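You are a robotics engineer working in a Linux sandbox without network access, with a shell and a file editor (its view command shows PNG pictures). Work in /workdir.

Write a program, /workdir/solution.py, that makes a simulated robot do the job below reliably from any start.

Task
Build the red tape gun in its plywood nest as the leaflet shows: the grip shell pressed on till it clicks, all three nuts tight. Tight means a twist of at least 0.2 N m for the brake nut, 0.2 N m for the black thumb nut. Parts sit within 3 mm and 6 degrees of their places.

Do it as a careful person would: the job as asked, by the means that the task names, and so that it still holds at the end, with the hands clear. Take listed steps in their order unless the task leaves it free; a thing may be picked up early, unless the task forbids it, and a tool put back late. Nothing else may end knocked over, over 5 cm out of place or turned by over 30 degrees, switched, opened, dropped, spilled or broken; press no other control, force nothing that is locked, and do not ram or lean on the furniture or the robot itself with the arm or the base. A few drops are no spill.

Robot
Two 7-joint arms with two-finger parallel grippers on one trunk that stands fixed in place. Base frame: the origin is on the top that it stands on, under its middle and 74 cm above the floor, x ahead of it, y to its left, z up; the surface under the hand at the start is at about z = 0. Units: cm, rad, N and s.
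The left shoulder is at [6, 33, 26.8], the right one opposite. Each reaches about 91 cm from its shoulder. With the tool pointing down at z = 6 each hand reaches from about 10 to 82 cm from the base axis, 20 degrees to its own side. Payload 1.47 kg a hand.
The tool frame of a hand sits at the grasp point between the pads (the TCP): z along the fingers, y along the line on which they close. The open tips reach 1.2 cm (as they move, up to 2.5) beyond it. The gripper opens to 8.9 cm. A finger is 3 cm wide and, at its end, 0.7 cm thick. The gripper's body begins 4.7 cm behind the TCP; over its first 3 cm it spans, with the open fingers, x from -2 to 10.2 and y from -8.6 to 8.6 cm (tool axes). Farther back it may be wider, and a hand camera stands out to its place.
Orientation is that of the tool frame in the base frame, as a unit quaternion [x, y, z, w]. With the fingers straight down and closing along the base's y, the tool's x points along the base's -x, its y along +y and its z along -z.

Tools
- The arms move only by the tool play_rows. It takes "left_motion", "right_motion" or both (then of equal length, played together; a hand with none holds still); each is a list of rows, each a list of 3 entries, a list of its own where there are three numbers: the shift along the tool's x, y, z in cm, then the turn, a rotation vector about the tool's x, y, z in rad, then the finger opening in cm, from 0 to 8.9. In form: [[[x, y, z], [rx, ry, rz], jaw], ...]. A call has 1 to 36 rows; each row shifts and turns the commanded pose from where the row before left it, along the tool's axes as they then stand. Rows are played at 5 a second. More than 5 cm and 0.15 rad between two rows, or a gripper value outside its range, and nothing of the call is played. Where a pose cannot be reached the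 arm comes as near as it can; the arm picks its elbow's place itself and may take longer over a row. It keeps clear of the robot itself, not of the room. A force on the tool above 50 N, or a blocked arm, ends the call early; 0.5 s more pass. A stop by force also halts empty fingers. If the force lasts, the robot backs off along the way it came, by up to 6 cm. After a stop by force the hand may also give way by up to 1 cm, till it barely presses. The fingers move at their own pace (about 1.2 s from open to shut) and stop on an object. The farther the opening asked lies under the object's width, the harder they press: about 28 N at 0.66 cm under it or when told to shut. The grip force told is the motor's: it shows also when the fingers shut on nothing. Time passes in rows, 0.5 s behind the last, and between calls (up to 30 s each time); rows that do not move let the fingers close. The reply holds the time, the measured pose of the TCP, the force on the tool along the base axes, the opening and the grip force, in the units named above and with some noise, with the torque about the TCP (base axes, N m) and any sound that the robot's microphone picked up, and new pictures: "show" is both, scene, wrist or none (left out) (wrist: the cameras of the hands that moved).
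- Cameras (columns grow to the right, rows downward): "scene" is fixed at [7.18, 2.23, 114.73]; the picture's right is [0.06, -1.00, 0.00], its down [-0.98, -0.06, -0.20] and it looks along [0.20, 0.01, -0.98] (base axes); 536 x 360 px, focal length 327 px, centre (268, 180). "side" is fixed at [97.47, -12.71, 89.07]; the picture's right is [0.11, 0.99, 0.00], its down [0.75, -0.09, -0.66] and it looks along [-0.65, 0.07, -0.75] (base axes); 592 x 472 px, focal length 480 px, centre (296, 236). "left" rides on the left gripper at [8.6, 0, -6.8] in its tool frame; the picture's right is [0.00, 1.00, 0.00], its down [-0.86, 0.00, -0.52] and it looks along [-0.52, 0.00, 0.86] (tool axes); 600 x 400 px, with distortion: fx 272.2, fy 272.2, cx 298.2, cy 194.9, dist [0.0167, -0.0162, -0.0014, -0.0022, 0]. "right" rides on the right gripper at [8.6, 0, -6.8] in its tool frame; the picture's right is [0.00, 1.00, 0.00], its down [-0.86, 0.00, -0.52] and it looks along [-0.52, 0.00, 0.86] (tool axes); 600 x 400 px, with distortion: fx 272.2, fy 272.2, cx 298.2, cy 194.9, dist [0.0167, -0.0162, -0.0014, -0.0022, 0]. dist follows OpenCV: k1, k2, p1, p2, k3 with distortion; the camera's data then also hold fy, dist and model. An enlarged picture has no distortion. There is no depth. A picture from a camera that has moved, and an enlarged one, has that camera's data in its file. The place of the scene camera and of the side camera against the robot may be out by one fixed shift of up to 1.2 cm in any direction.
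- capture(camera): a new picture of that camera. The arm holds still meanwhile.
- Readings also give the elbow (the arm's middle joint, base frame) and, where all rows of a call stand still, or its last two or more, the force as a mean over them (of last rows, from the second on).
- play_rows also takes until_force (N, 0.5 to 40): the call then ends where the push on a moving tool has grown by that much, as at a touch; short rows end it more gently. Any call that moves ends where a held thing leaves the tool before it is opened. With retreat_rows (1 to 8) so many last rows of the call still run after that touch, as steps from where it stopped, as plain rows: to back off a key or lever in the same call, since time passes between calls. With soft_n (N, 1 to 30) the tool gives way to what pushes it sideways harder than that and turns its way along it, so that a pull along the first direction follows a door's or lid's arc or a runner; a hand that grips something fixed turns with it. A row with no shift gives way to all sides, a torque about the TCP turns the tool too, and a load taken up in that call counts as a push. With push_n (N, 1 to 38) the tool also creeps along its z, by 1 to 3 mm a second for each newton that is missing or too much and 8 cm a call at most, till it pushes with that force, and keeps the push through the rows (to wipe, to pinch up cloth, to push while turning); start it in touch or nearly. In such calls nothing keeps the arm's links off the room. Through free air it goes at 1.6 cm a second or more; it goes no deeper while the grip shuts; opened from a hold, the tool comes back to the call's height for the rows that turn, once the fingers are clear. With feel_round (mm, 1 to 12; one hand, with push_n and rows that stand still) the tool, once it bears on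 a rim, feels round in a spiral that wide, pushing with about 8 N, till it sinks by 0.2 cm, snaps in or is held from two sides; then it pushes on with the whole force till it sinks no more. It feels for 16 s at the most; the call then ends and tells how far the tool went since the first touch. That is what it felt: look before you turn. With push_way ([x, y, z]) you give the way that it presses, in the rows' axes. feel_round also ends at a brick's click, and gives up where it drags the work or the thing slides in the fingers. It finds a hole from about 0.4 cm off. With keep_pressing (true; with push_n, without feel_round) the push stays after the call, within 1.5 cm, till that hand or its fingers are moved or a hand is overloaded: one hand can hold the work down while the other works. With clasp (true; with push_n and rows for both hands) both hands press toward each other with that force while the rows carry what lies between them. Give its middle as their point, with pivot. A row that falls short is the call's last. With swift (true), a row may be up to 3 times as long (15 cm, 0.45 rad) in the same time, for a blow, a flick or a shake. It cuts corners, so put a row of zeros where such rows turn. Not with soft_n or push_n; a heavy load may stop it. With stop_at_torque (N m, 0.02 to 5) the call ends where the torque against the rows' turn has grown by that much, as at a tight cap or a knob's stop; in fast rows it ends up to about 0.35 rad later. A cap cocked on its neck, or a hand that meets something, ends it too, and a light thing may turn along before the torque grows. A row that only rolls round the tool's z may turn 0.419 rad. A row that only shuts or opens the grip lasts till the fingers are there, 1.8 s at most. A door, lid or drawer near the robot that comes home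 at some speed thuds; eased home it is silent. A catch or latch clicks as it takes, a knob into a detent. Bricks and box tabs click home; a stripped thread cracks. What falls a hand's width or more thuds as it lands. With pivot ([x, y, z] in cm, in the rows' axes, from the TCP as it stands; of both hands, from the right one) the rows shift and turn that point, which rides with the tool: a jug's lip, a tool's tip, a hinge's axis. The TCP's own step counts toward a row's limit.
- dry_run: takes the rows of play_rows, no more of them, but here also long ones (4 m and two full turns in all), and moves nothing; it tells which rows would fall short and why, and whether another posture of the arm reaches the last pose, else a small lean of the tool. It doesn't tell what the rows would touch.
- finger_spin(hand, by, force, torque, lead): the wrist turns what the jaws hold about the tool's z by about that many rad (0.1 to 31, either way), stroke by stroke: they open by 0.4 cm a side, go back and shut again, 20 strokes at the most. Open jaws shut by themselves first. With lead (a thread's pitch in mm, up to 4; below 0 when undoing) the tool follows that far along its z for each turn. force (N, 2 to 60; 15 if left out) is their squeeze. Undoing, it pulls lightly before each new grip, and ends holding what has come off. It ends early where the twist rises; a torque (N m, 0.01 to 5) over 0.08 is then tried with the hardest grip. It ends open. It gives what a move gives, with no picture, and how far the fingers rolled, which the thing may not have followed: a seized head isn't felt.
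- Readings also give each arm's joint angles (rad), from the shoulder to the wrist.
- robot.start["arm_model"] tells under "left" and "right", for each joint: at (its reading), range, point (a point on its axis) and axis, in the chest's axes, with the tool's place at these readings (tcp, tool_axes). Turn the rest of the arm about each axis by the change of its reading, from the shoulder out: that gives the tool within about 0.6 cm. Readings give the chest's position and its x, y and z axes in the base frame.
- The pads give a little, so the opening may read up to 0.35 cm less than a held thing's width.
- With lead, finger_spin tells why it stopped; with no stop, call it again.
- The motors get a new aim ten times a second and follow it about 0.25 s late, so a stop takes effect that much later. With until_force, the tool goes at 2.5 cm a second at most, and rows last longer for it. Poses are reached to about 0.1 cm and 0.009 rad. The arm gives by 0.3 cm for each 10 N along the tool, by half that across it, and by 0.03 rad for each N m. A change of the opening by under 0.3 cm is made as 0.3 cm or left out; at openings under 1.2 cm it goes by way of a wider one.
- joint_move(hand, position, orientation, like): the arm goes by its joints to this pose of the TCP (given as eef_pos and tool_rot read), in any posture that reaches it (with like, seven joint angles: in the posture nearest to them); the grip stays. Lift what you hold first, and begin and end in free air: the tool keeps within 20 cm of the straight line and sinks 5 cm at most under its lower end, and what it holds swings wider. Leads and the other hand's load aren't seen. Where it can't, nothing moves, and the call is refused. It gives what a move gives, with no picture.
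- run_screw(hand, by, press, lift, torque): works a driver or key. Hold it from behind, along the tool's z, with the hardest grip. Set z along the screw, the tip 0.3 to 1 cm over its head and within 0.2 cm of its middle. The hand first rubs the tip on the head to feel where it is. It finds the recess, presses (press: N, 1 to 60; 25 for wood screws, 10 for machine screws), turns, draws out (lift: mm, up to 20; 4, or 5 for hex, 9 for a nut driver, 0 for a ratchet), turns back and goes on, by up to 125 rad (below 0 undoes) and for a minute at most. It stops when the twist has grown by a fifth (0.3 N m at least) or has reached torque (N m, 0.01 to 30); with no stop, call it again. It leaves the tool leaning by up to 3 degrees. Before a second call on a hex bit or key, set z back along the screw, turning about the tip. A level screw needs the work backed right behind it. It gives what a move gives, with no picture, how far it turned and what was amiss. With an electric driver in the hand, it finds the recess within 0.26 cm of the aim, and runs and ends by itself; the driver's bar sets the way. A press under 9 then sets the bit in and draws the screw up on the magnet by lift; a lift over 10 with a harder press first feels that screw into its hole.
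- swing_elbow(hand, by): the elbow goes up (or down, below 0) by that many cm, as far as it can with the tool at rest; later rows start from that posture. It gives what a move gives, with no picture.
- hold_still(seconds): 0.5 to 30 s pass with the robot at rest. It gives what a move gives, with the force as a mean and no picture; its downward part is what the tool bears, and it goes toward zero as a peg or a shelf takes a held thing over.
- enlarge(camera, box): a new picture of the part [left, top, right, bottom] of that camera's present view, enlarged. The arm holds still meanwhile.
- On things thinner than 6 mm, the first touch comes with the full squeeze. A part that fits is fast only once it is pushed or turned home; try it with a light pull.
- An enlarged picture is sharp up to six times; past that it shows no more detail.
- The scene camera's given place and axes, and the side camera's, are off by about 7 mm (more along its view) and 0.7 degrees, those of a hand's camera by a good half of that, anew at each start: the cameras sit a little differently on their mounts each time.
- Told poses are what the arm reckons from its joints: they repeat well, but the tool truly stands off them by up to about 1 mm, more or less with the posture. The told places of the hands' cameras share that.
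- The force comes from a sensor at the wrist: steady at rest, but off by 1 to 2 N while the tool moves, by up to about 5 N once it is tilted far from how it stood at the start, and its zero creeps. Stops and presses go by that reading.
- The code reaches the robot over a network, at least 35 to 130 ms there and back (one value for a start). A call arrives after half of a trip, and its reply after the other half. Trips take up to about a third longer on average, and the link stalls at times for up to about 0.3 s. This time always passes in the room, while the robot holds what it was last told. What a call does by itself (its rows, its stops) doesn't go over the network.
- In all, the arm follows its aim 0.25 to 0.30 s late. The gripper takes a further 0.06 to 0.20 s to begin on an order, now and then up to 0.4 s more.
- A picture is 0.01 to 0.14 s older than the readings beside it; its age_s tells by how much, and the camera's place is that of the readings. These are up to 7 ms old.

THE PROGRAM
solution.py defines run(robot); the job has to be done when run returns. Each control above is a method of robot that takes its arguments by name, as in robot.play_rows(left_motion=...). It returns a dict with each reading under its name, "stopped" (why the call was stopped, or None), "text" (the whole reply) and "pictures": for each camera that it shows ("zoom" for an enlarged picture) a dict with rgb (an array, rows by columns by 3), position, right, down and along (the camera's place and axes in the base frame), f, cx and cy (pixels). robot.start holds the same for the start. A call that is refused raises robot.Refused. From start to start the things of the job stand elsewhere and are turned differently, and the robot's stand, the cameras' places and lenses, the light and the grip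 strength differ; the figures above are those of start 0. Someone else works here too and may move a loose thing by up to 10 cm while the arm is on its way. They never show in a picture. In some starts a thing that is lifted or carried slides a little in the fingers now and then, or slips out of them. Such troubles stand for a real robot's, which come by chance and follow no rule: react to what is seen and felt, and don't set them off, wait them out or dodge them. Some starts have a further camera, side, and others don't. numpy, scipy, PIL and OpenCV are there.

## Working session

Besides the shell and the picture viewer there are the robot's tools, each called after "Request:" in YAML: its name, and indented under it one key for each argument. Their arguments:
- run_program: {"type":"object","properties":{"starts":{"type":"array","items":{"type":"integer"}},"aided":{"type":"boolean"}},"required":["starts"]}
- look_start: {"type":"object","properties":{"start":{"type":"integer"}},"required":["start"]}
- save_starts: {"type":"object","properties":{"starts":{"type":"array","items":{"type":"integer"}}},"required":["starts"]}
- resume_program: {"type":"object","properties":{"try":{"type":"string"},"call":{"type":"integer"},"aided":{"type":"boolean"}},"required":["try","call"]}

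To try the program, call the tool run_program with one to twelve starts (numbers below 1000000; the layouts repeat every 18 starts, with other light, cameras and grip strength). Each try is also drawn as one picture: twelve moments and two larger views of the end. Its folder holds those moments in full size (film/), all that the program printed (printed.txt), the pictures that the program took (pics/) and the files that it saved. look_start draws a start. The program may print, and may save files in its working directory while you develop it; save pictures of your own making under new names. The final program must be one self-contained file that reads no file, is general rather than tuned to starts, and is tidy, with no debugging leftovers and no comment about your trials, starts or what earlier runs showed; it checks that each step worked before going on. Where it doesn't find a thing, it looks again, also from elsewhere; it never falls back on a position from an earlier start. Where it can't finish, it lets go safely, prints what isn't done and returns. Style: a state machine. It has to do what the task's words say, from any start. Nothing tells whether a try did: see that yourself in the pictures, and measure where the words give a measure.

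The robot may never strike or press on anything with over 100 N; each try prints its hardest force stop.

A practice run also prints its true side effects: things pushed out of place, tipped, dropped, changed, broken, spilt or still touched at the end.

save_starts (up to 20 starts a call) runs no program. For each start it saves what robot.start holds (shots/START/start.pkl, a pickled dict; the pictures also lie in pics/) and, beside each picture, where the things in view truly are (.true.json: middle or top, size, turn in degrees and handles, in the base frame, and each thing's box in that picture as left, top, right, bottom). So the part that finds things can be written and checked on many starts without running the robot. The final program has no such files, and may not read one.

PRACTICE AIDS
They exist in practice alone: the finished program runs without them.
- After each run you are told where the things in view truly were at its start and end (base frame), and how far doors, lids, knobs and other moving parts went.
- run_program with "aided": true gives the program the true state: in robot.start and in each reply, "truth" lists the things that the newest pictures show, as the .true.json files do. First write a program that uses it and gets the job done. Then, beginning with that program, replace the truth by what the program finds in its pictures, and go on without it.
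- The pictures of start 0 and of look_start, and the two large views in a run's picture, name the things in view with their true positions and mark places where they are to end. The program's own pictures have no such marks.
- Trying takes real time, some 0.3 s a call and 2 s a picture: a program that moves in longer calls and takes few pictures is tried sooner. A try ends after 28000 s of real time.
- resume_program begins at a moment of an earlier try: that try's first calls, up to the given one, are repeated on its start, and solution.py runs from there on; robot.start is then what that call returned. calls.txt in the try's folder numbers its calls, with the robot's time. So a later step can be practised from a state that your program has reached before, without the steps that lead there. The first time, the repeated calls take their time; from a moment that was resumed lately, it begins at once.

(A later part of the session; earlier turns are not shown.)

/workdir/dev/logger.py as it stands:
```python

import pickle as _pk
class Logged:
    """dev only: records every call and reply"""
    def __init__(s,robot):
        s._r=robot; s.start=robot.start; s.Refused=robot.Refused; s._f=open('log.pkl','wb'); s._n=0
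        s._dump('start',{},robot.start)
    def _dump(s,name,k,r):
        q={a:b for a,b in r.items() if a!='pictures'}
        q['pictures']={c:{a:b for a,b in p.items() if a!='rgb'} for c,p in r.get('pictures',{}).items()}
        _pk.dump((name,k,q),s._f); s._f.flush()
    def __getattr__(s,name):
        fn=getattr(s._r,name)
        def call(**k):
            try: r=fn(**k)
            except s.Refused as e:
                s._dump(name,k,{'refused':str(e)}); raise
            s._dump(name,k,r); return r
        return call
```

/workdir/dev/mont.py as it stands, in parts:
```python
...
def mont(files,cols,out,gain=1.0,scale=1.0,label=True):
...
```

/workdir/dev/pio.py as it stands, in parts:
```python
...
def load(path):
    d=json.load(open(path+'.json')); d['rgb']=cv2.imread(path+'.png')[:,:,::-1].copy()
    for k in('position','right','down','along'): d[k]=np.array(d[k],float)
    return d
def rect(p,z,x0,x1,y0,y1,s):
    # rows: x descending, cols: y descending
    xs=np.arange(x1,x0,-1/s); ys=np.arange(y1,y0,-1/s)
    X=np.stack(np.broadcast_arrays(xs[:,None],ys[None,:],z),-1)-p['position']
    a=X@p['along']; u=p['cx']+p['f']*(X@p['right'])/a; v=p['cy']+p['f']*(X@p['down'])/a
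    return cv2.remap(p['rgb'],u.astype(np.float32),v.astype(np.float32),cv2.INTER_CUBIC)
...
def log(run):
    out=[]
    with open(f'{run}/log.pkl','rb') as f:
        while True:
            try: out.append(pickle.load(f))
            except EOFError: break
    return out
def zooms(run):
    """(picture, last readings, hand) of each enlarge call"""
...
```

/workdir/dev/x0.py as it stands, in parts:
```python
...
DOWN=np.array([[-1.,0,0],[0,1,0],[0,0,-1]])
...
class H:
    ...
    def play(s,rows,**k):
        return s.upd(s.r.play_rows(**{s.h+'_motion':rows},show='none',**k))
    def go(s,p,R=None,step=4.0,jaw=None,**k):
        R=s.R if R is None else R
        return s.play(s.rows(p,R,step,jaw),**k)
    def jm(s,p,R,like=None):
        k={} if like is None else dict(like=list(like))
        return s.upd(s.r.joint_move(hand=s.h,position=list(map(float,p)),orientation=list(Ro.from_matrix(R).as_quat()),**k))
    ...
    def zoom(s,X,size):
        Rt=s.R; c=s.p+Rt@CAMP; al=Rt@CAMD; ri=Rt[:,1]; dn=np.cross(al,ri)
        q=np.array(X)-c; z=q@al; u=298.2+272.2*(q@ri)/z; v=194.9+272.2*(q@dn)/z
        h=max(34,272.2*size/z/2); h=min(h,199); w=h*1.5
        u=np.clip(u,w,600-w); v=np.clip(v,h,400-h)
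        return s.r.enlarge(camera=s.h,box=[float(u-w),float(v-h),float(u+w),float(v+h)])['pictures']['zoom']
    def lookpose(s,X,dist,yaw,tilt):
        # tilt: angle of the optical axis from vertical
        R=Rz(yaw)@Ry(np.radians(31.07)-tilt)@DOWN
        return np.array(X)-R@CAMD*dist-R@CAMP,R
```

View /workdir/pics/m.png

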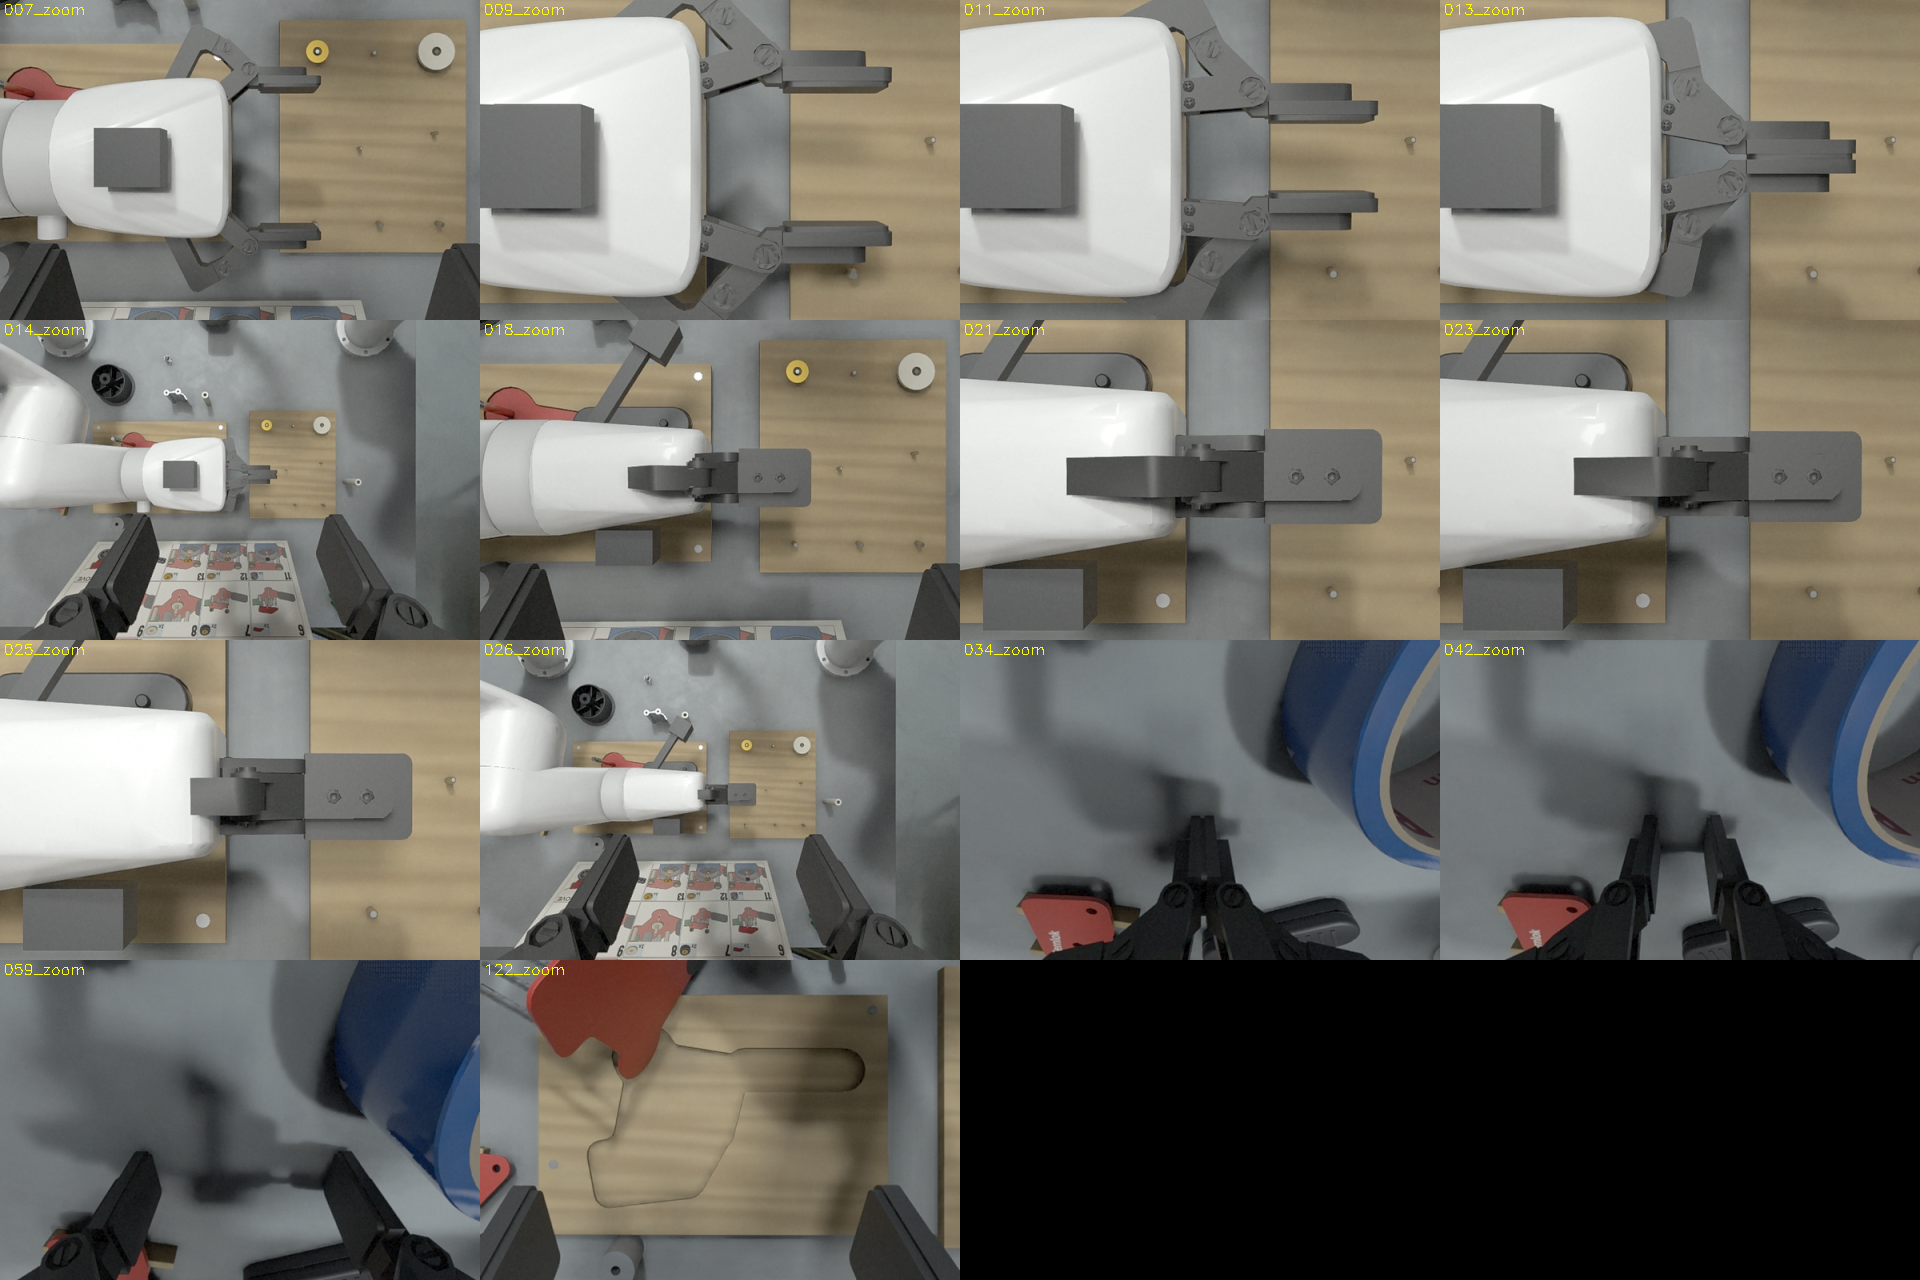

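```bash
cd /workdir
python3 - <<'E'
import sys; sys.path.insert(0,'dev')
from pio import *
from scipy.spatial.transform import Rotation as Ro
Z=zooms('runs/008_start0')
P0=np.array([[6,0,0],[6,0,0],[6,0,29.3],[11.25,0,29.3],[3.5,0,63.55],[3.5,0,63.55],[-4.1,0,73.25]])
def fk(h,q):
    s=1 if h=='right' else -1
    R=np.eye(3);p=np.array([6,-33*s,26.8])
    for j in range(7):
        R=R@Ro.from_rotvec(np.array([0,0,s] if j%2==0 else [0,1,0])*q[j]).as_matrix()
        p=p+R@((P0[j+1] if j<6 else np.array([-4.1,0,88.23]))-P0[j])
    return p,R@np.diag([-1,-1,1])
for hand in('right','left'):
    A=[];b=[];b2=[]
    seen=set()
    for p,r,h in Z:
        if h!=hand or r['t'] in seen: continue
        seen.add(r['t'])
        R=Ro.from_quat(r[h+'_tool_rot']).as_matrix(); d=p['position']-r[h+'_eef_pos']
        A.append(np.hstack([R,np.eye(3)])); b.append(d)
        pf,Rf=fk(h,r[h+'_joint angles']); b2.append(p['position']-pf)
        print(h,np.round(r[h+'_eef_pos'],1),(pf-r[h+'_eef_pos']).round(2),Ro.from_matrix(R.T@Rf).as_rotvec().round(4),(Rf.T@p['along']).round(4),(d-R@[8.65,0,-6.77]).round(2))
    for bb in (b,b2):
        x,*_=np.linalg.lstsq(np.vstack(A),np.hstack(bb),rcond=None); print(x.round(3),np.std(np.vstack(A)@x-np.hstack(bb)))
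E
```

```text
right [ 33.  -45.    2.5] [-0.02  0.01 -0.03] [-0.0011 -0.0016 -0.001 ] [-0.5166  0.0009  0.8562] [ 0.1  -0.03  0.06]
right [ 33.  -44.9   2.5] [ 0.01 -0.02 -0.  ] [ 0.0001 -0.002   0.0005] [-0.5164  0.0019  0.8563] [ 0.13 -0.04  0.08]
right [ 33.1 -45.    1.2] [ 0.02 -0.01  0.01] [0.001  0.0001 0.0007] [-0.5164  0.0022  0.8564] [ 0.09 -0.04  0.1 ]
right [ 40.4 -13.   22.7] [-0.    0.01  0.  ] [ 0.0004 -0.0001 -0.0004] [-5.161e-01 -3.000e-04  8.565e-01] [ 0.09 -0.04  0.08]
right [ 30.  -13.   16.7] [ 0.03 -0.03  0.  ] [-0.0005 -0.0012  0.0025] [-5.164e-01  7.000e-04  8.564e-01] [ 0.07 -0.05  0.07]
right [34.6 -9.7 16.8] [-0.02 -0.04 -0.03] [ 0.0007 -0.0006  0.0003] [-5.168e-01  3.000e-04  8.561e-01] [ 0.08 -0.03  0.09]
right [38.4 -9.7 16.8] [0.07 0.02 0.02] [-0.0016  0.0004  0.0015] [-5.188e-01 -2.000e-04  8.549e-01] [ 0.11 -0.05  0.11]
right [ 39.6 -13.   18.9] [ 0.09 -0.01  0.05] [0.0002 0.0008 0.0006] [-0.5192  0.0011  0.8547] [ 0.14 -0.03  0.1 ]
right [ 38.4 -16.2  16.8] [0.01 0.   0.01] [ 0.0004  0.0009 -0.0013] [-0.5181  0.0013  0.8553] [ 0.11 -0.02  0.08]
right [ 34.6 -16.3  16.8] [-0.02  0.01  0.02] [ 0.     -0.0001  0.0012] [-5.159e-01  5.000e-04  8.567e-01] [ 0.05 -0.06  0.08]
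right [ 36.5 -15.3  21. ] [0.01 0.03 0.03] [ 0.0007 -0.0007 -0.0013] [-0.5183 -0.0019  0.8552] [0.09 0.   0.11]
right [ 36.5 -10.8  21. ] [-0.01 -0.01 -0.03] [ 0.0011 -0.0012  0.0006] [-0.5158  0.0012  0.8567] [ 0.09 -0.04  0.09]
[ 8.665e+00 -6.000e-03 -6.762e+00  9.600e-02 -3.200e-02  9.300e-02] 0.016659885101809307
[ 8.655 -0.011 -6.795  0.08  -0.032  0.057] 0.023197134241157012
left [41.8  5.  36.8] [-0.01  0.   -0.02] [-0.0001  0.0015  0.0009] [-0.5169  0.      0.856 ] [-0.05  0.11 -0.09]
left [41.8  5.  36.8] [-0.01  0.   -0.02] [-0.0001  0.0015  0.0009] [-0.517  0.     0.856] [-0.05  0.11 -0.09]
left [41.8  5.  36.8] [-0.01  0.   -0.02] [-0.0001  0.0015  0.0009] [-0.517  0.     0.856] [-0.06  0.11 -0.09]
left [41.8  5.  36.8] [-0.    0.   -0.02] [-0.0001  0.0015  0.0009] [-0.517  0.     0.856] [-0.05  0.11 -0.09]
left [41.8  5.  36.8] [-0.01  0.   -0.02] [-0.0001  0.0015  0.0009] [-0.517  0.     0.856] [-0.06  0.11 -0.09]
left [41.8  5.  36.8] [-0.01  0.   -0.02] [-0.0001  0.0015  0.0009] [-0.517  0.     0.856] [-0.06  0.11 -0.09]
left [41.8  5.  36.8] [-0.01  0.   -0.02] [-0.0001  0.0015  0.0009] [-0.517  0.     0.856] [-0.05  0.11 -0.09]
left [41.8  5.  36.8] [-0.    0.   -0.02] [-0.0001  0.0015  0.0009] [-0.517  0.     0.856] [-0.05  0.11 -0.09]
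left [ 40.4 -13.   22.7] [-0.03 -0.02  0.07] [0.0008 0.0003 0.0009] [-0.5163  0.0012  0.8564] [-0.06  0.05 -0.11]
left [ 30.  -13.   16.7] [ 0.05  0.01 -0.01] [-0.0008  0.0007 -0.0011] [-0.5164 -0.0014  0.8564] [-0.05  0.06 -0.08]
left [34.6 -9.8 16.8] [-0.03 -0.02  0.07] [ 0.0002 -0.0008  0.0018] [-0.5162 -0.0011  0.8564] [-0.03  0.1  -0.08]
left [38.4 -9.7 16.8] [ 0.01  0.03 -0.05] [ 0.0007  0.0012 -0.0006] [-5.183e-01 -7.000e-04  8.552e-01] [-0.04  0.04 -0.09]
left [ 39.6 -13.   18.9] [ 0.01  0.04 -0.02] [-0.0002  0.0007 -0.0007] [-0.5176  0.0011  0.8556] [-0.03  0.07 -0.08]
left [ 38.4 -16.3  16.7] [-0.01  0.01  0.05] [ 0.0021  0.0011 -0.    ] [-0.5178  0.0023  0.8554] [-0.04  0.05 -0.07]
left [ 34.6 -16.2  16.7] [-0.05  0.   -0.  ] [-0.0018  0.0011  0.0006] [-5.167e-01 -6.000e-04  8.561e-01] [-0.06  0.05 -0.06]
left [ 36.5 -15.3  21. ] [-0.03 -0.04  0.01] [ 0.0004 -0.0005 -0.0011] [-5.172e-01 -5.000e-04  8.559e-01] [-0.07  0.05 -0.09]
left [ 36.5 -10.7  21. ] [0.02 0.02 0.03] [-0.0002 -0.0007  0.0005] [-0.5171  0.0019  0.8559] [-0.06  0.05 -0.11]
[ 8.657  0.019 -6.781 -0.049  0.072 -0.097] 0.01647018010742881
[ 8.661  0.027 -6.785 -0.04   0.063 -0.1  ] 0.030598599733557576
```

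```bash
cd /workdir
cat dev/x0.py dev/logger.py > solution.py; cat >> solution.py <<'E'
def run(robot):
    robot=Logged(robot)
    L=H(robot,'left'); R=H(robot,'right')
    T={t['name']:t for t in robot.start['truth']}
    L.go(L.p+[0,0,8]); R.go(R.p+[0,0,8])
    L.jm([30,45,35],DOWN)
    b=np.array(T['brass washer']['centre']); c=b+[9,-22.1,-2]
    X=c+[0,-2,3]
    for A in (R,L):
      for yaw,tilt,d in ((0,0,30),(0,40,27),(-60,31,26),(-120,31,26),(180,25,27),(120,31,26),(60,31,26),(-90,5,28)):
        p,Rm=A.lookpose(X,d,np.radians(yaw),np.radians(tilt))
        try: A.jm(p,Rm)
        except robot.Refused as e:
            print(yaw,e); continue
        A.play([[[0,0,0],[0,0,0],8.9]])
        A.zoom(c+[0,0,1],27); A.zoom(c+[3.5,-5,4],11)
        if A is R: A.zoom(c+[-5,-6,4],9); A.zoom(c+[-4.5,6,3],11)
      if A is R: R.jm([35,-45,35],DOWN)
    for n in ('tape wiper','tape guide','rubber roller','brake spring'):
      X=np.array(T[n]['centre'])
      for yaw,tilt,d in ((0,0,26),(-90,0,26),(-60,35,23),(-150,35,23),(30,35,23)):
        p,Rm=L.lookpose(X,d,np.radians(yaw),np.radians(tilt))
        try: L.jm(p,Rm)
        except robot.Refused as e:
            print(n,yaw,e); continue
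        L.play([[[0,0,0],[0,0,0],8.9]]); L.zoom(X,8 if n!='brake spring' else 3)
    X=b+[8,6,0]
    for yaw,tilt,d in ((0,0,40),(-90,30,35)):
        p,Rm=L.lookpose(X,d,np.radians(yaw),np.radians(tilt)); L.jm(p,Rm);L.play([[[0,0,0],[0,0,0],8.9]]); L.zoom(X,28); L.zoom(X,90)
E
```

```text
(no output)
```

Request:
run_program:
  starts: [9]
  aided: true

```text
start 9: the program ran to its end; ended at 142 s after 148 calls; force stops 0; side effects: none; picture: runs/009_start9/film.png
truly, at the start (base frame, cm): brake pad middle [22.5, 28.0, 2.0], turned -90.0 degrees; tape hub middle [22.4, -31.9, 2.0], turned -64.0 degrees; blue tape roll middle [9.5, -50.0, 2.4], turned 147.0 degrees; brake spring middle [28.6, 20.4, 1.6], turned -122.0 degrees; brass washer middle [22.5, 16.2, 2.0], turned -90.0 degrees; tape guide middle [28.6, 38.8, 2.5], turned 40.0 degrees; tape wiper middle [30.5, 15.2, 3.5], turned 32.0 degrees; rubber roller middle [6.6, 6.3, 2.5], turned 83.0 degrees; spacer sleeve middle [46.4, 26.9, 2.6], turned 84.0 degrees; spacer sleeve middle [20.9, 20.6, 3.6], turned -14.0 degrees; side plate middle [38.8, -34.8, 1.4], turned -73.0 degrees; brake nut middle [-0.3, -22.9, 0.8], turned 17.0 degrees; black thumb nut middle [20.6, -44.4, 0.8], turned 48.0 degrees; black thumb nut middle [6.9, -20.6, 0.8], turned 160.0 degrees; grip shell middle [57.2, -33.5, 0.9], turned -80.0 degrees; tape gun leaflet middle [55.0, -0.5, 13.3], turned -92.0 degrees
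truly, at the end (base frame, cm): brake pad middle [22.5, 28.0, 2.0], turned -90.0 degrees; tape hub middle [22.4, -31.9, 2.0], turned -64.0 degrees; blue tape roll middle [9.5, -50.0, 2.4], turned 147.0 degrees; brake spring middle [28.6, 20.4, 1.6], turned -122.0 degrees; brass washer middle [22.5, 16.2, 2.0], turned -90.0 degrees; tape guide middle [28.6, 38.8, 2.5], turned 40.0 degrees; tape wiper middle [30.5, 15.2, 3.5], turned 32.0 degrees; rubber roller middle [6.6, 6.3, 2.5], turned 83.0 degrees; spacer sleeve middle [46.4, 26.9, 2.6], turned 84.0 degrees; spacer sleeve middle [20.9, 20.6, 3.6], turned -14.0 degrees; side plate middle [38.8, -34.8, 1.4], turned -73.0 degrees; brake nut middle [-0.3, -22.9, 0.8], turned 17.0 degrees; black thumb nut middle [20.6, -44.4, 0.8], turned 48.0 degrees; black thumb nut middle [6.9, -20.6, 0.8], turned 160.0 degrees; grip shell middle [57.2, -33.5, 0.9], turned -80.0 degrees; peg board middle [30.8, 22.0, 1.2], turned -90.0 degrees
rubber roller -90 it found no way there; nothing moved
rubber roller 30 it found no way there; nothing moved
```

```bash
mkdir -p /workdir/dev/src; cd /workdir; cat > dev/src/10_geom.py <<'E'
import math

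import cv2
import numpy as np
from scipy.spatial.transform import Rotation

UP = np.array([0.0, 0.0, 1.0])


# ---------------------------------------------------------------- poses (4 x 4 matrices, cm)

def pose(rotation=None, position=(0.0, 0.0, 0.0)):
    result = np.eye(4)
    if rotation is not None:
        result[:3, :3] = rotation
    result[:3, 3] = position
    return result


def shift(x=0.0, y=0.0, z=0.0):
    return pose(None, (x, y, z))


def turn(x=0.0, y=0.0, z=0.0):
    return pose(cv2.Rodrigues(np.array([x, y, z], float))[0])


def twist(values):
    """The pose of three shifts and a rotation vector."""
    return shift(*values[:3]) @ turn(*values[3:6])


def inverse(a):
    return pose(a[:3, :3].T, -a[:3, :3].T @ a[:3, 3])


def place(a, points):
    return np.asarray(points, float) @ a[:3, :3].T + a[:3, 3]


def rotation_between(a, b):
    """The rotation vector from pose a to pose b, in a's axes."""
    return Rotation.from_matrix(a[:3, :3].T @ b[:3, :3]).as_rotvec()


def angle_between(a, b):
    return float(np.linalg.norm(rotation_between(a, b)))


def distance(a, b):
    return float(np.linalg.norm(a[:3, 3] - b[:3, 3]))


def blend(a, b, share):
    turned = a @ turn(*(share * rotation_between(a, b)))
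    return pose(turned[:3, :3], (1 - share) * a[:3, 3] + share * b[:3, 3])


def heading(a):
    return math.atan2(a[1, 0], a[0, 0])


def lean(a):
    """How far a pose's z is off the vertical."""
    return math.acos(min(1.0, max(-1.0, a[2, 2])))


def unit(vectors):
    vectors = np.asarray(vectors, float)
    return vectors / np.maximum(np.linalg.norm(vectors, axis=-1, keepdims=True), 1e-9)


def ring(centre, radius, count=16):
    angles = np.arange(count) * 2 * math.pi / count
    return np.asarray(centre, float) + radius * np.c_[np.cos(angles), np.sin(angles)]


def rectangle(x0, x1, y0, y1):
    return np.array([[x0, y0], [x1, y0], [x1, y1], [x0, y1]], float)


def stadium(half_span, radius, count=7):
    """The outline round two circles at y = +-half_span."""
    angles = np.linspace(0, math.pi, count)
    end = np.c_[radius * np.cos(angles), half_span + radius * np.sin(angles)]
    return np.vstack([end, -end])


def strip(a, b, width):
    """The outline of a wall from a to b."""
    a, b = np.asarray(a, float), np.asarray(b, float)
    side = unit([a[1] - b[1], b[0] - a[0]]) * width / 2
    return np.array([a - side, b - side, b + side, a + side])


def at_height(outline, z):
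    return np.c_[outline, np.full(len(outline), z)]


# ---------------------------------------------------------------- shapes

class Shape:
    """A rigid thing: edges that a camera can see, and convex blocks that hide and collide."""

    FACES = 20

    def __init__(self, spacing=0.25):
        self.spacing = spacing
        self.points = np.zeros((0, 3))
        self.tangents = np.zeros((0, 3))
        self.rod_points = np.zeros((0, 4))
        self.planes = np.zeros((0, self.FACES, 4))
        self.corners = np.zeros((0, 3))

    def _add_edge(self, points, tangents):
        self.points = np.vstack([self.points, points])
        self.tangents = np.vstack([self.tangents, unit(tangents)])
        return self

    def _steps(self, length, least=1):
        count = max(least, round(length / self.spacing))
        return (np.arange(count) + 0.5) / count

    def line(self, a, b):
        a, b = np.asarray(a, float), np.asarray(b, float)
        steps = self._steps(np.linalg.norm(b - a))[:, None]
        return self._add_edge(a + steps * (b - a), np.tile(b - a, (len(steps), 1)))

    def path(self, outline, z, closed=True):
        corners = at_height(outline, z)
        for a, b in list(zip(corners, np.roll(corners, -1, 0)))[:None if closed else -1]:
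            self.line(a, b)
        return self

    def circle(self, centre, radius, z, start=0.0, sweep=2 * math.pi):
        angles = start + sweep * self._steps(radius * sweep, round(2 * sweep))
        outward = np.c_[np.cos(angles), np.sin(angles)]
        return self._add_edge(at_height(np.asarray(centre) + radius * outward, z),
                              at_height(outward[:, ::-1] * [-1, 1], 0.0))

    def rod(self, centre, radius, z0, z1):
        """The two sides of an upright cylinder, whose places depend on the viewer."""
        heights = z0 + (z1 - z0) * self._steps((z1 - z0) / 1.5)
        rows = [[*centre, z, side * radius] for z in heights for side in (-1, 1)]
        self.rod_points = np.vstack([self.rod_points, rows])
        return self

    def block(self, outline, z0, z1):
        """An upright convex prism; the outline runs anticlockwise."""
        outline = np.asarray(outline, float)
        normals = unit((np.roll(outline, -1, 0) - outline)[:, ::-1] * [1, -1])
        sides = np.c_[normals, np.zeros(len(outline)), -(normals * outline).sum(1)]
        planes = np.vstack([sides, [0, 0, 1, -z1], [0, 0, -1, z0]])
        self.planes = np.concatenate([self.planes, np.resize(planes, (1, self.FACES, 4))])
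        self.corners = np.vstack([self.corners, at_height(outline, z0), at_height(outline, z1)])
        return self

    def cylinder(self, centre, radius, z0, z1):
        self.circle(centre, radius, z0).circle(centre, radius, z1).rod(centre, radius, z0, z1)
        return self.block(ring(centre, radius), z0, z1)

    def edges(self, eye):
        """Edge points and their tangents for a viewer at eye, hidden ones included."""
        axis, radius = self.rod_points[:, :3], self.rod_points[:, 3:]
        toward = (eye - axis) * [1, 1, 0]
        sine = np.clip(radius / np.maximum(np.linalg.norm(toward, axis=1, keepdims=True), 1e-6), -1, 1)
        toward = unit(toward)
        sides = axis + radius * (sine * toward + np.sqrt(1 - sine ** 2) * np.cross(UP, toward))
        return np.vstack([self.points, sides]), np.vstack([self.tangents, np.tile(UP, (len(sides), 1))])

    def hides(self, points, eye, margin=-0.015):
        """Which points lie behind one of the blocks, grown by margin, as seen from eye."""
        normals, offsets = self.planes[..., :3], self.planes[..., 3:] - margin
        near = normals @ points.T + offsets
        change = near - (normals @ eye)[..., None] - offsets
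        share = near / np.where(np.abs(change) < 1e-9, 1e-9, change)
        enter = np.where(change > -1e-9, share, 0.0).max(1)
        leave = np.where(change > -1e-9, 1.0, share).min(1)
        return (np.maximum(enter, 0.0) < np.minimum(leave, 1.0)).any(0)

    def gap(self, points):
        """For each point, no more than its distance from the blocks; negative inside."""
        return (self.planes[..., :3] @ points.T + self.planes[..., 3:]).max(1).min(0)
E
cat > dev/src/30_view.py <<'E'


# ---------------------------------------------------------------- pictures and edge fitting

class View:
    """An undistorted picture, the pose of its camera and the things that stand in its way."""

    def __init__(self, picture, camera, blockers=()):
        self.camera = camera
        self.blockers = list(blockers)
        self.focal = picture["f"]
        self.centre = np.array([picture["cx"], picture["cy"]]) - 0.5
        self.rgb = cv2.GaussianBlur(picture["rgb"].astype(np.float32), (0, 0), 0.9)
        sharp = self.rgb - 0.6 * cv2.GaussianBlur(self.rgb, (0, 0), 2.5)
        self.slope_u = cv2.Sobel(sharp, -1, 1, 0, scale=0.125)
        self.slope_v = cv2.Sobel(sharp, -1, 0, 1, scale=0.125)
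        self.noise = max(0.2, float(np.median(np.linalg.norm(self.slope_u[::3, ::3], axis=2))))

    def project(self, points):
        local = place(inverse(self.camera), points)
        return self.centre + self.focal * local[..., :2] / np.maximum(local[..., 2:], 0.5)

    def pixels_per_cm(self, point):
        return self.focal / max(1.0, float(place(inverse(self.camera), point)[2]))

    def contains(self, pixels, border=3):
        height, width = self.rgb.shape[:2]
        return ((pixels >= border) & (pixels < [width - border, height - border])).all(-1)

    def sees(self, points, skip=None):
        """Which points are in the picture and not behind a blocker."""
        seen = self.contains(self.project(points))
        for shape, where in self.blockers:
            if shape is not skip and seen.any():
                back = inverse(where)
                seen[seen] = ~shape.hides(place(back, points[seen]), place(back, self.camera[:3, 3]))
        return seen

    def visible_edges(self, shape, where, blocked=True):
        """The shape's edge points that show (own frame), their pixels and their picture normals."""
        eye = place(inverse(where), self.camera[:3, 3])
        points, tangents = shape.edges(eye)
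        keep = ~shape.hides(points, eye)
        if blocked:
            keep &= self.sees(place(where, points), skip=shape)
        points, tangents = points[keep], tangents[keep]
        pixels = self.project(place(where, points))
        along = unit(self.project(place(where, points + 0.01 * tangents)) - pixels)
        return points, pixels, along[:, ::-1] * [1, -1]

    def sample(self, image, pixels):
        pixels = pixels.astype(np.float32)
        return cv2.remap(image, pixels[..., 0], pixels[..., 1], cv2.INTER_LINEAR,
                         borderMode=cv2.BORDER_REPLICATE)

    def edges_across(self, pixels, normals, reach, count=4):
        """The strongest picture edges along each normal: their offsets (px) and strengths (0 to 1)."""
        steps = np.arange(-math.ceil(reach) - 1, math.ceil(reach) + 2)
        line = pixels[:, None] + steps[:, None] * normals[:, None]
        aside = 1.5 * (normals[:, ::-1] * [1, -1])[:, None]
        du, dv = (sum(self.sample(slope, line + k * aside) for k in (-1, 0, 1)) / 3
                  for slope in (self.slope_u, self.slope_v))
        nu, nv = normals[:, 0, None, None], normals[:, 1, None, None]
        across = np.linalg.norm(du * nu + dv * nv, axis=2)
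        level = across - np.linalg.norm(du * nv - dv * nu, axis=2)
        before, here, after = across[:, :-2], across[:, 1:-1], across[:, 2:]
        level = np.where((here >= before) & (here > after), level[:, 1:-1], 0.0)
        level = np.where(level > np.maximum(self.noise, 0.12 * level.max(1, keepdims=True)), level, 0.0)
        offsets = steps[1:-1] + 0.5 * (before - after) / np.minimum(before - 2 * here + after, -1e-6)
        best = np.argsort(-level, axis=1)[:, :count]
        level = np.take_along_axis(level, best, 1)
        offsets = np.where(level > 0, np.take_along_axis(offsets, best, 1), 1e3)
        return offsets, level ** 2 / (level ** 2 + (3 * self.noise) ** 2)


class Match:
    """A shape's edges paired with the picture edges near them in one view."""

    def __init__(self, view, shape, where, reach):
        self.view = view
        self.points, self.pixels, self.normals = view.visible_edges(shape, where)
        self.scale = view.pixels_per_cm(place(where, shape.corners.mean(0)))
        if len(self.points):
            self.offsets, self.strengths = view.edges_across(self.pixels, self.normals,
                                                             max(3.0, reach * self.scale))

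    def moved(self, where):
        """How far (px) each edge point has gone along its normal with the shape at where."""
        return ((self.view.project(place(where, self.points)) - self.pixels) * self.normals).sum(1)

    def errors(self, moved, blur):
        """The offset of the likeliest picture edge of each point, and how far it is trusted."""
        misses = self.offsets - moved[:, None]
        trust = self.strengths / (1 + (misses / max(1.0, blur * self.scale)) ** 2) ** 2
        best = trust.argmax(1)[:, None]
        return np.take_along_axis(misses, best, 1)[:, 0], np.take_along_axis(trust, best, 1)[:, 0]
E
cat > dev/meas.py <<'E'
import sys; sys.path.insert(0,'/workdir/dev')
exec(open('/workdir/dev/src/10_geom.py').read()); exec(open('/workdir/dev/src/30_view.py').read())
from pio import *
AL=unit([-0.5172,0,0.8559]); MOUNT=pose(np.c_[[0,1,0],np.cross(AL,[0,1,0]),AL],(8.66,0,-6.77))
def toolpose(r,h): return pose(Rotation.from_quat(r[h+'_tool_rot']).as_matrix(),r[h+'_eef_pos'])
def picpose(p):
    u,s,v=np.linalg.svd(np.c_[p['right'],p['down'],p['along']]); return pose(u@v,p['position'])
FING=Shape().block(rectangle(-1.6,1.6,4.35,6),-4,1.3).block(rectangle(-1.6,1.6,-6,-4.35),-4,1.3).block(rectangle(-2,2,2,9),-8,-2).block(rectangle(-2,2,-9,-2),-8,-2)
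def draw(view,shape,where,up=1):
    im=np.clip(255*(view.rgb/255)**0.75,0,255).astype(np.uint8)[:,:,::-1].copy()
    if up!=1: im=cv2.resize(im,None,fx=up,fy=up)
    _,px,_=view.visible_edges(shape,where)
    for u,v in (px+0.5)*up-0.5: cv2.circle(im,(int(round(u*16)),int(round(v*16))),14,(0,255,0),-1,cv2.LINE_AA,4)
    return im
def bundle(views,model,x0,sig,sched,verbose=True):
    """model(x,i)->(shape,where,camera) for view i. x free with prior sig."""
    x=np.array(x0,float); x0=x.copy(); sig=np.array(sig,float); free=np.flatnonzero(sig>0)
    for blur in sched:
      for it in range(3):
        base=model(x); pert=[]
        for j in free:
            d=x.copy(); d[j]+=1e-5; pert.append(model(d))
        H=np.diag(1/sig[free]**2); g=(x0-x)[free]/sig[free]**2; st=[]
        for i,v in enumerate(views):
            sh,wh,cam=base(i); v.camera=cam
            eye=place(inverse(wh),cam[:3,3]); P,T=sh.edges(eye)
            keep=~sh.hides(P,eye)&v.sees(place(wh,P))
            if keep.sum()<3: st.append((0,0,0)); continue
            m=Match(v,sh,wh,3*blur); e,w=m.errors(np.zeros(len(m.points)),blur)
            J=[]
            for f in pert:
                s2,w2,c2=f(i); v.camera=c2; P2,_=s2.edges(eye)
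                J.append(((v.project(place(w2,P2[keep]))-m.pixels)*m.normals).sum(1)/1e-5)
            v.camera=cam; J=np.array(J).T; e=np.where(w>1e-4,e,0)
            H+=J.T@(J*w[:,None]); g+=J.T@(w*e); st.append((w.mean(),np.sqrt((w*e*e).sum()/w.sum()),m.scale))
        x[free]+=np.linalg.solve(H,g)
      if verbose: print(blur,np.mean(st,0).round(3))
    sd=np.zeros(len(x)); sd[free]=np.sqrt(np.diag(np.linalg.inv(H)))
    return x,sd,st
E
python3 - <<'E'
exec(open('dev/meas.py').read())
Z=zooms('runs/009_start9')
print(len(Z),[ (h[0],int(p['f'])) for p,r,h in Z])
p=Z[0][0]
a=rect(p,1.2,21,42,-22,11,40)
cv2.imwrite('pics/m.png',np.clip(a[:,:,::-1]*1.3,0,255).astype(np.uint8))
E
```

```text
70 [('r', 469), ('r', 1042), ('r', 1277), ('r', 1081), ('r', 417), ('r', 1022), ('r', 1012), ('r', 868), ('r', 393), ('r', 986), ('r', 1128), ('r', 771), ('r', 393), ('r', 920), ('r', 1241), ('r', 851), ('r', 422), ('r', 884), ('r', 1237), ('r', 1037), ('r', 419), ('r', 825), ('r', 1083), ('r', 1103), ('r', 419), ('r', 889), ('r', 976), ('r', 1022), ('r', 438), ('r', 981), ('r', 1205), ('r', 987), ('l', 469), ('l', 1042), ('l', 418), ('l', 1023), ('l', 392), ('l', 983), ('l', 392), ('l', 918), ('l', 422), ('l', 885), ('l', 419), ('l', 826), ('l', 418), ('l', 888), ('l', 437), ('l', 979), ('l', 1282), ('l', 1285), ('l', 1138), ('l', 1136), ('l', 1136), ('l', 1285), ('l', 1282), ('l', 1136), ('l', 1137), ('l', 1136), ('l', 1284), ('l', 1137), ('l', 1138), ('l', 1584), ('l', 1584), ('l', 1584), ('l', 1582), ('l', 1584), ('l', 565), ('l', 262), ('l', 495), ('l', 262)]
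```

View /workdir/pics/m.png

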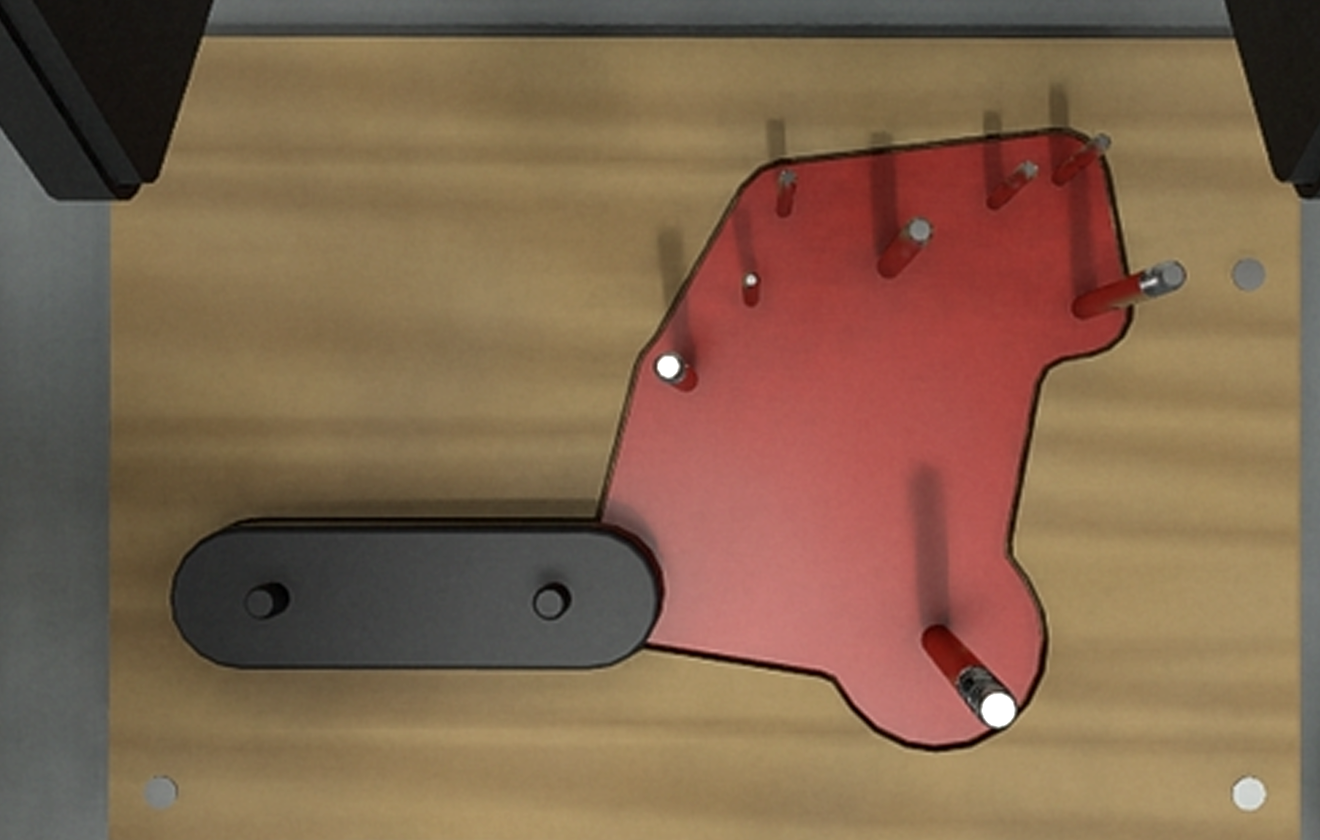

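```bash
cd /workdir; cat > dev/m_frame.py <<'E'
exec(open('/workdir/dev/meas.py').read())
Z=zooms('runs/009_start9')[:48]
SEG=[((3.1,8.28),(6.6,7.55)),((7.1,7.36),(11.0,5.08)),((11.83,3.8),(12.58,-2.8)),((11.7,-4.08),(8.5,-4.68)),((7.25,-4.0),(6.97,-3.0)),((6.2,-2.4),(2.5,-1.74)),((-0.9,2.9),(-0.2,6.9))]
P=dict()
def add(n,v,s): 
    v=np.atleast_1d(v).astype(float); P[n]=(v,np.broadcast_to(s,v.shape).astype(float))
add('pose',[26.0,-12.4,0,0,0,0],[1,1,1,.02,.02,.05])
add('poseL',[0]*6,[.3,.3,.3,.01,.01,.01])
add('Dr',[0]*6,[.4]*3+[.01]*3); add('Dl',[0]*6,[.4]*3+[.01]*3)
add('nest',[-5.2,15.05,-9.1,20.7],.5); add('screw',[9.15,-7.8,-3.8,-7.8,-3.8,19.4,0.42,1.22],.3)
add('seg',[0]*14,.2); add('arc',[0,0,2.65],[0,0,.2]); add('zf',1.2,0)
add('grip',[1.1,12.9,4.1,1.7,2.9],.3)
add('studs',[1.1,9.5,1.1,16.3,0.3,3.7],.3)
PINS=dict(sp=(0,0,.4,.33,9.0),pl=(6.44,6.3,.3,.23,7.8),pr=(8.32,-3.6,.3,.23,7.8),ro=(9.28,1.24,.3,.22,7.0),g1=(8.5,4.7,.19,.12,5.2),g2=(10.7,3.88,.19,.12,5.2),w1=(10.88,-1.36,.19,.12,5.3),w2=(11.5,-3.0,.19,.12,5.3))
for k,v in PINS.items(): add(k,v,[.3,.3,.05,.05,.3] if k!='sp' else [0,0,.05,.05,.3])
add('pp',[0,0],0.5)
def unpack(x):
    d={};i=0
    for k,(v,s) in P.items(): d[k]=x[i:i+len(v)]; i+=len(v)
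    return d
def shape(d,pins):
    s=Shape(0.3); a=d['nest']; s.path(rectangle(*a),1.2); s.block(rectangle(*a),0,1.15)
    c=d['screw']
    for k in range(3): s.circle(c[2*k:2*k+2],c[6],c[7])
    for k,(a,b) in enumerate(SEG):
        a=np.array(a);b=np.array(b); n=unit([a[1]-b[1],b[0]-a[0]])
        s.line([*(a+n*d['seg'][2*k]),d['zf'][0]],[*(b+n*d['seg'][2*k+1]),d['zf'][0]])
    s.circle(d['arc'][:2],d['arc'][2],d['zf'][0],2.1,3.3)
    gx,gy,hs,r,z=d['grip']
    s.line([gx-r,gy-hs,z],[gx-r,gy+hs,z]).line([gx+r,gy-hs,z],[gx+r,gy+hs,z]).circle((gx,gy+hs),r,z,0,math.pi).circle((gx,gy-hs),r,z,math.pi,math.pi)
    s.block(stadium(hs,r)+[gx,gy],1.2,z)
    if pins:
      t=d['studs']; s.circle(t[:2],t[4],t[5]).circle(t[2:4],t[4],t[5])
      for k in PINS:
        x,y,r,rt,z=d[k]; s.circle((x,y),rt,z); s.rod((x,y),r,1.3,PINS[k][4]-1.5 if k in('sp','pl','pr') else PINS[k][4]-.3); s.block(ring((x,y),r),1.2,z-0.15)
    return s
def mk(pins,use):
    def model(x):
        d=unpack(x); s=shape(d,pins); W=twist(d['pose'])
        def f(i):
            p,r,h=Z[i]; views[i].centre=np.array([p['cx'],p['cy']])-0.5+d['pp']
            T=toolpose(r,h)@MOUNT if use=='tool' else picpose(p)
            return s,(W if h=='right' else W@twist(d['poseL'])),T@twist(d['Dr' if h=='right' else 'Dl'])
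        return f
    return model
views=[View(p,None,[(FING,toolpose(r,h))]) for p,r,h in Z]
if __name__=='__main__':
    x0=np.concatenate([v for v,s in P.values()]); sig=np.concatenate([s for v,s in P.values()])
    mask=np.concatenate([np.full(len(v),k in('pose','poseL','Dr','Dl','nest')) for k,(v,s) in P.items()])
    x,sd,st=bundle(views,mk(0,'tool'),x0,sig*mask,[.3,.15])
    mask=np.concatenate([np.full(len(v),k not in PINS and k!='studs') for k,(v,s) in P.items()])
    x,sd,st=bundle(views,mk(0,'tool'),x,sig*mask,[.1,.05,.03])
    for k,v in unpack(x).items(): print(k,v.round(3))
    np.save('dev/xf.npy',x)
    from mont import mont
    f=mk(1,'tool')(x); ims=[]
    for i in (0,1,3,5,6,7,13,15,21):
        s,w,c=f(i); views[i].camera=c; ims.append(draw(views[i],s,w))
    mont(ims,3,'pics/m.png')
E
time python3 dev/m_frame.py
```

```text
Traceback (most recent call last):
  File "/workdir/dev/m_frame.py", line 50, in <module>
    x,sd,st=bundle(views,mk(0,'tool'),x0,sig*mask,[.3,.15])
            ~~~~~~^^^^^^^^^^^^^^^^^^^^^^^^^^^^^^^^^^^^^^^^^
  File "<string>", line 33, in bundle
IndexError: boolean index did not match indexed array along axis 0; size of axis is 580 but size of corresponding boolean axis is 582

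real	0m1.765s
user	0m1.492s
sys	0m0.459s
```

View /workdir/pics/m.png

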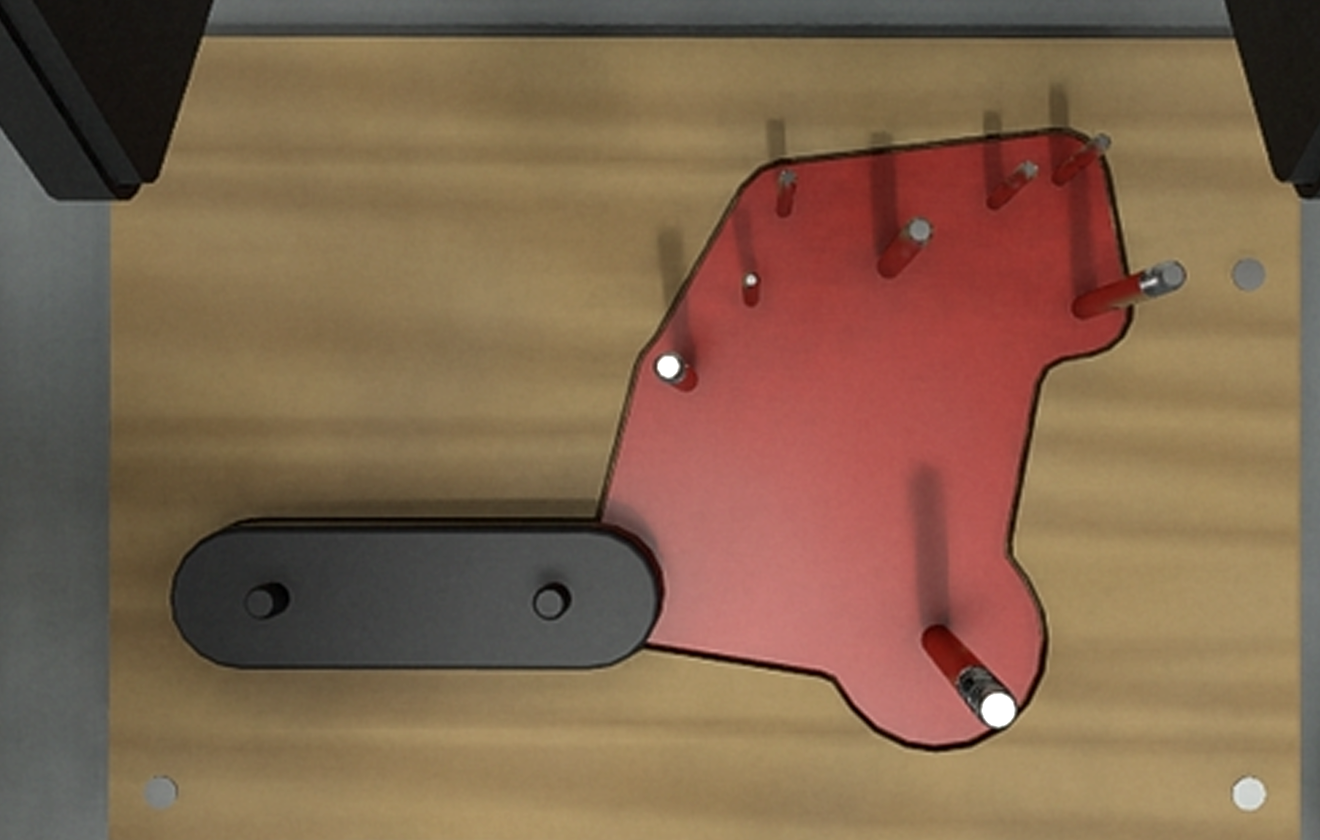

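```bash
cd /workdir; sed -i 's/Shape(0.3)/Shape(0.30137)/' dev/m_frame.py; time python3 dev/m_frame.py
```

```text
0.3 [ 0.586  3.757 28.99 ]
0.15 [ 0.684  1.428 28.938]
0.1 [ 0.678  0.99  29.322]
0.05 [ 0.592  0.654 29.413]
0.03 [ 0.547  0.509 29.385]
pose [ 2.6454e+01 -1.2691e+01  2.5200e-01  2.0000e-03 -0.0000e+00  9.0000e-03]
poseL [-0.05   0.157 -0.267 -0.001 -0.006 -0.017]
Dr [-0.302  0.403  0.494 -0.001  0.002 -0.011]
Dl [ 0.468  0.063 -0.345  0.004  0.004  0.015]
nest [-4.84  14.821 -8.866 20.116]
screw [ 9.059 -7.569 -3.549 -7.585 -3.571 18.833  0.386  1.291]
seg [-0.172 -0.19  -0.149 -0.12  -0.122 -0.108 -0.077 -0.106  0.042  0.076
 -0.073 -0.108 -0.151 -0.083]
arc [0.    0.    2.565]
zf [1.2]
grip [ 1.245 12.709  4.293  1.602  2.553]
studs [ 1.1  9.5  1.1 16.3  0.3  3.7]
sp [0.   0.   0.4  0.33 9.  ]
pl [6.44 6.3  0.3  0.23 7.8 ]
pr [ 8.32 -3.6   0.3   0.23  7.8 ]
ro [9.28 1.24 0.3  0.22 7.  ]
g1 [8.5  4.7  0.19 0.12 5.2 ]
g2 [10.7   3.88  0.19  0.12  5.2 ]
w1 [10.88 -1.36  0.19  0.12  5.3 ]
w2 [11.5  -3.    0.19  0.12  5.3 ]
pp [0.008 0.242]
real	0m9.063s
user	0m13.391s
sys	0m0.605s
```

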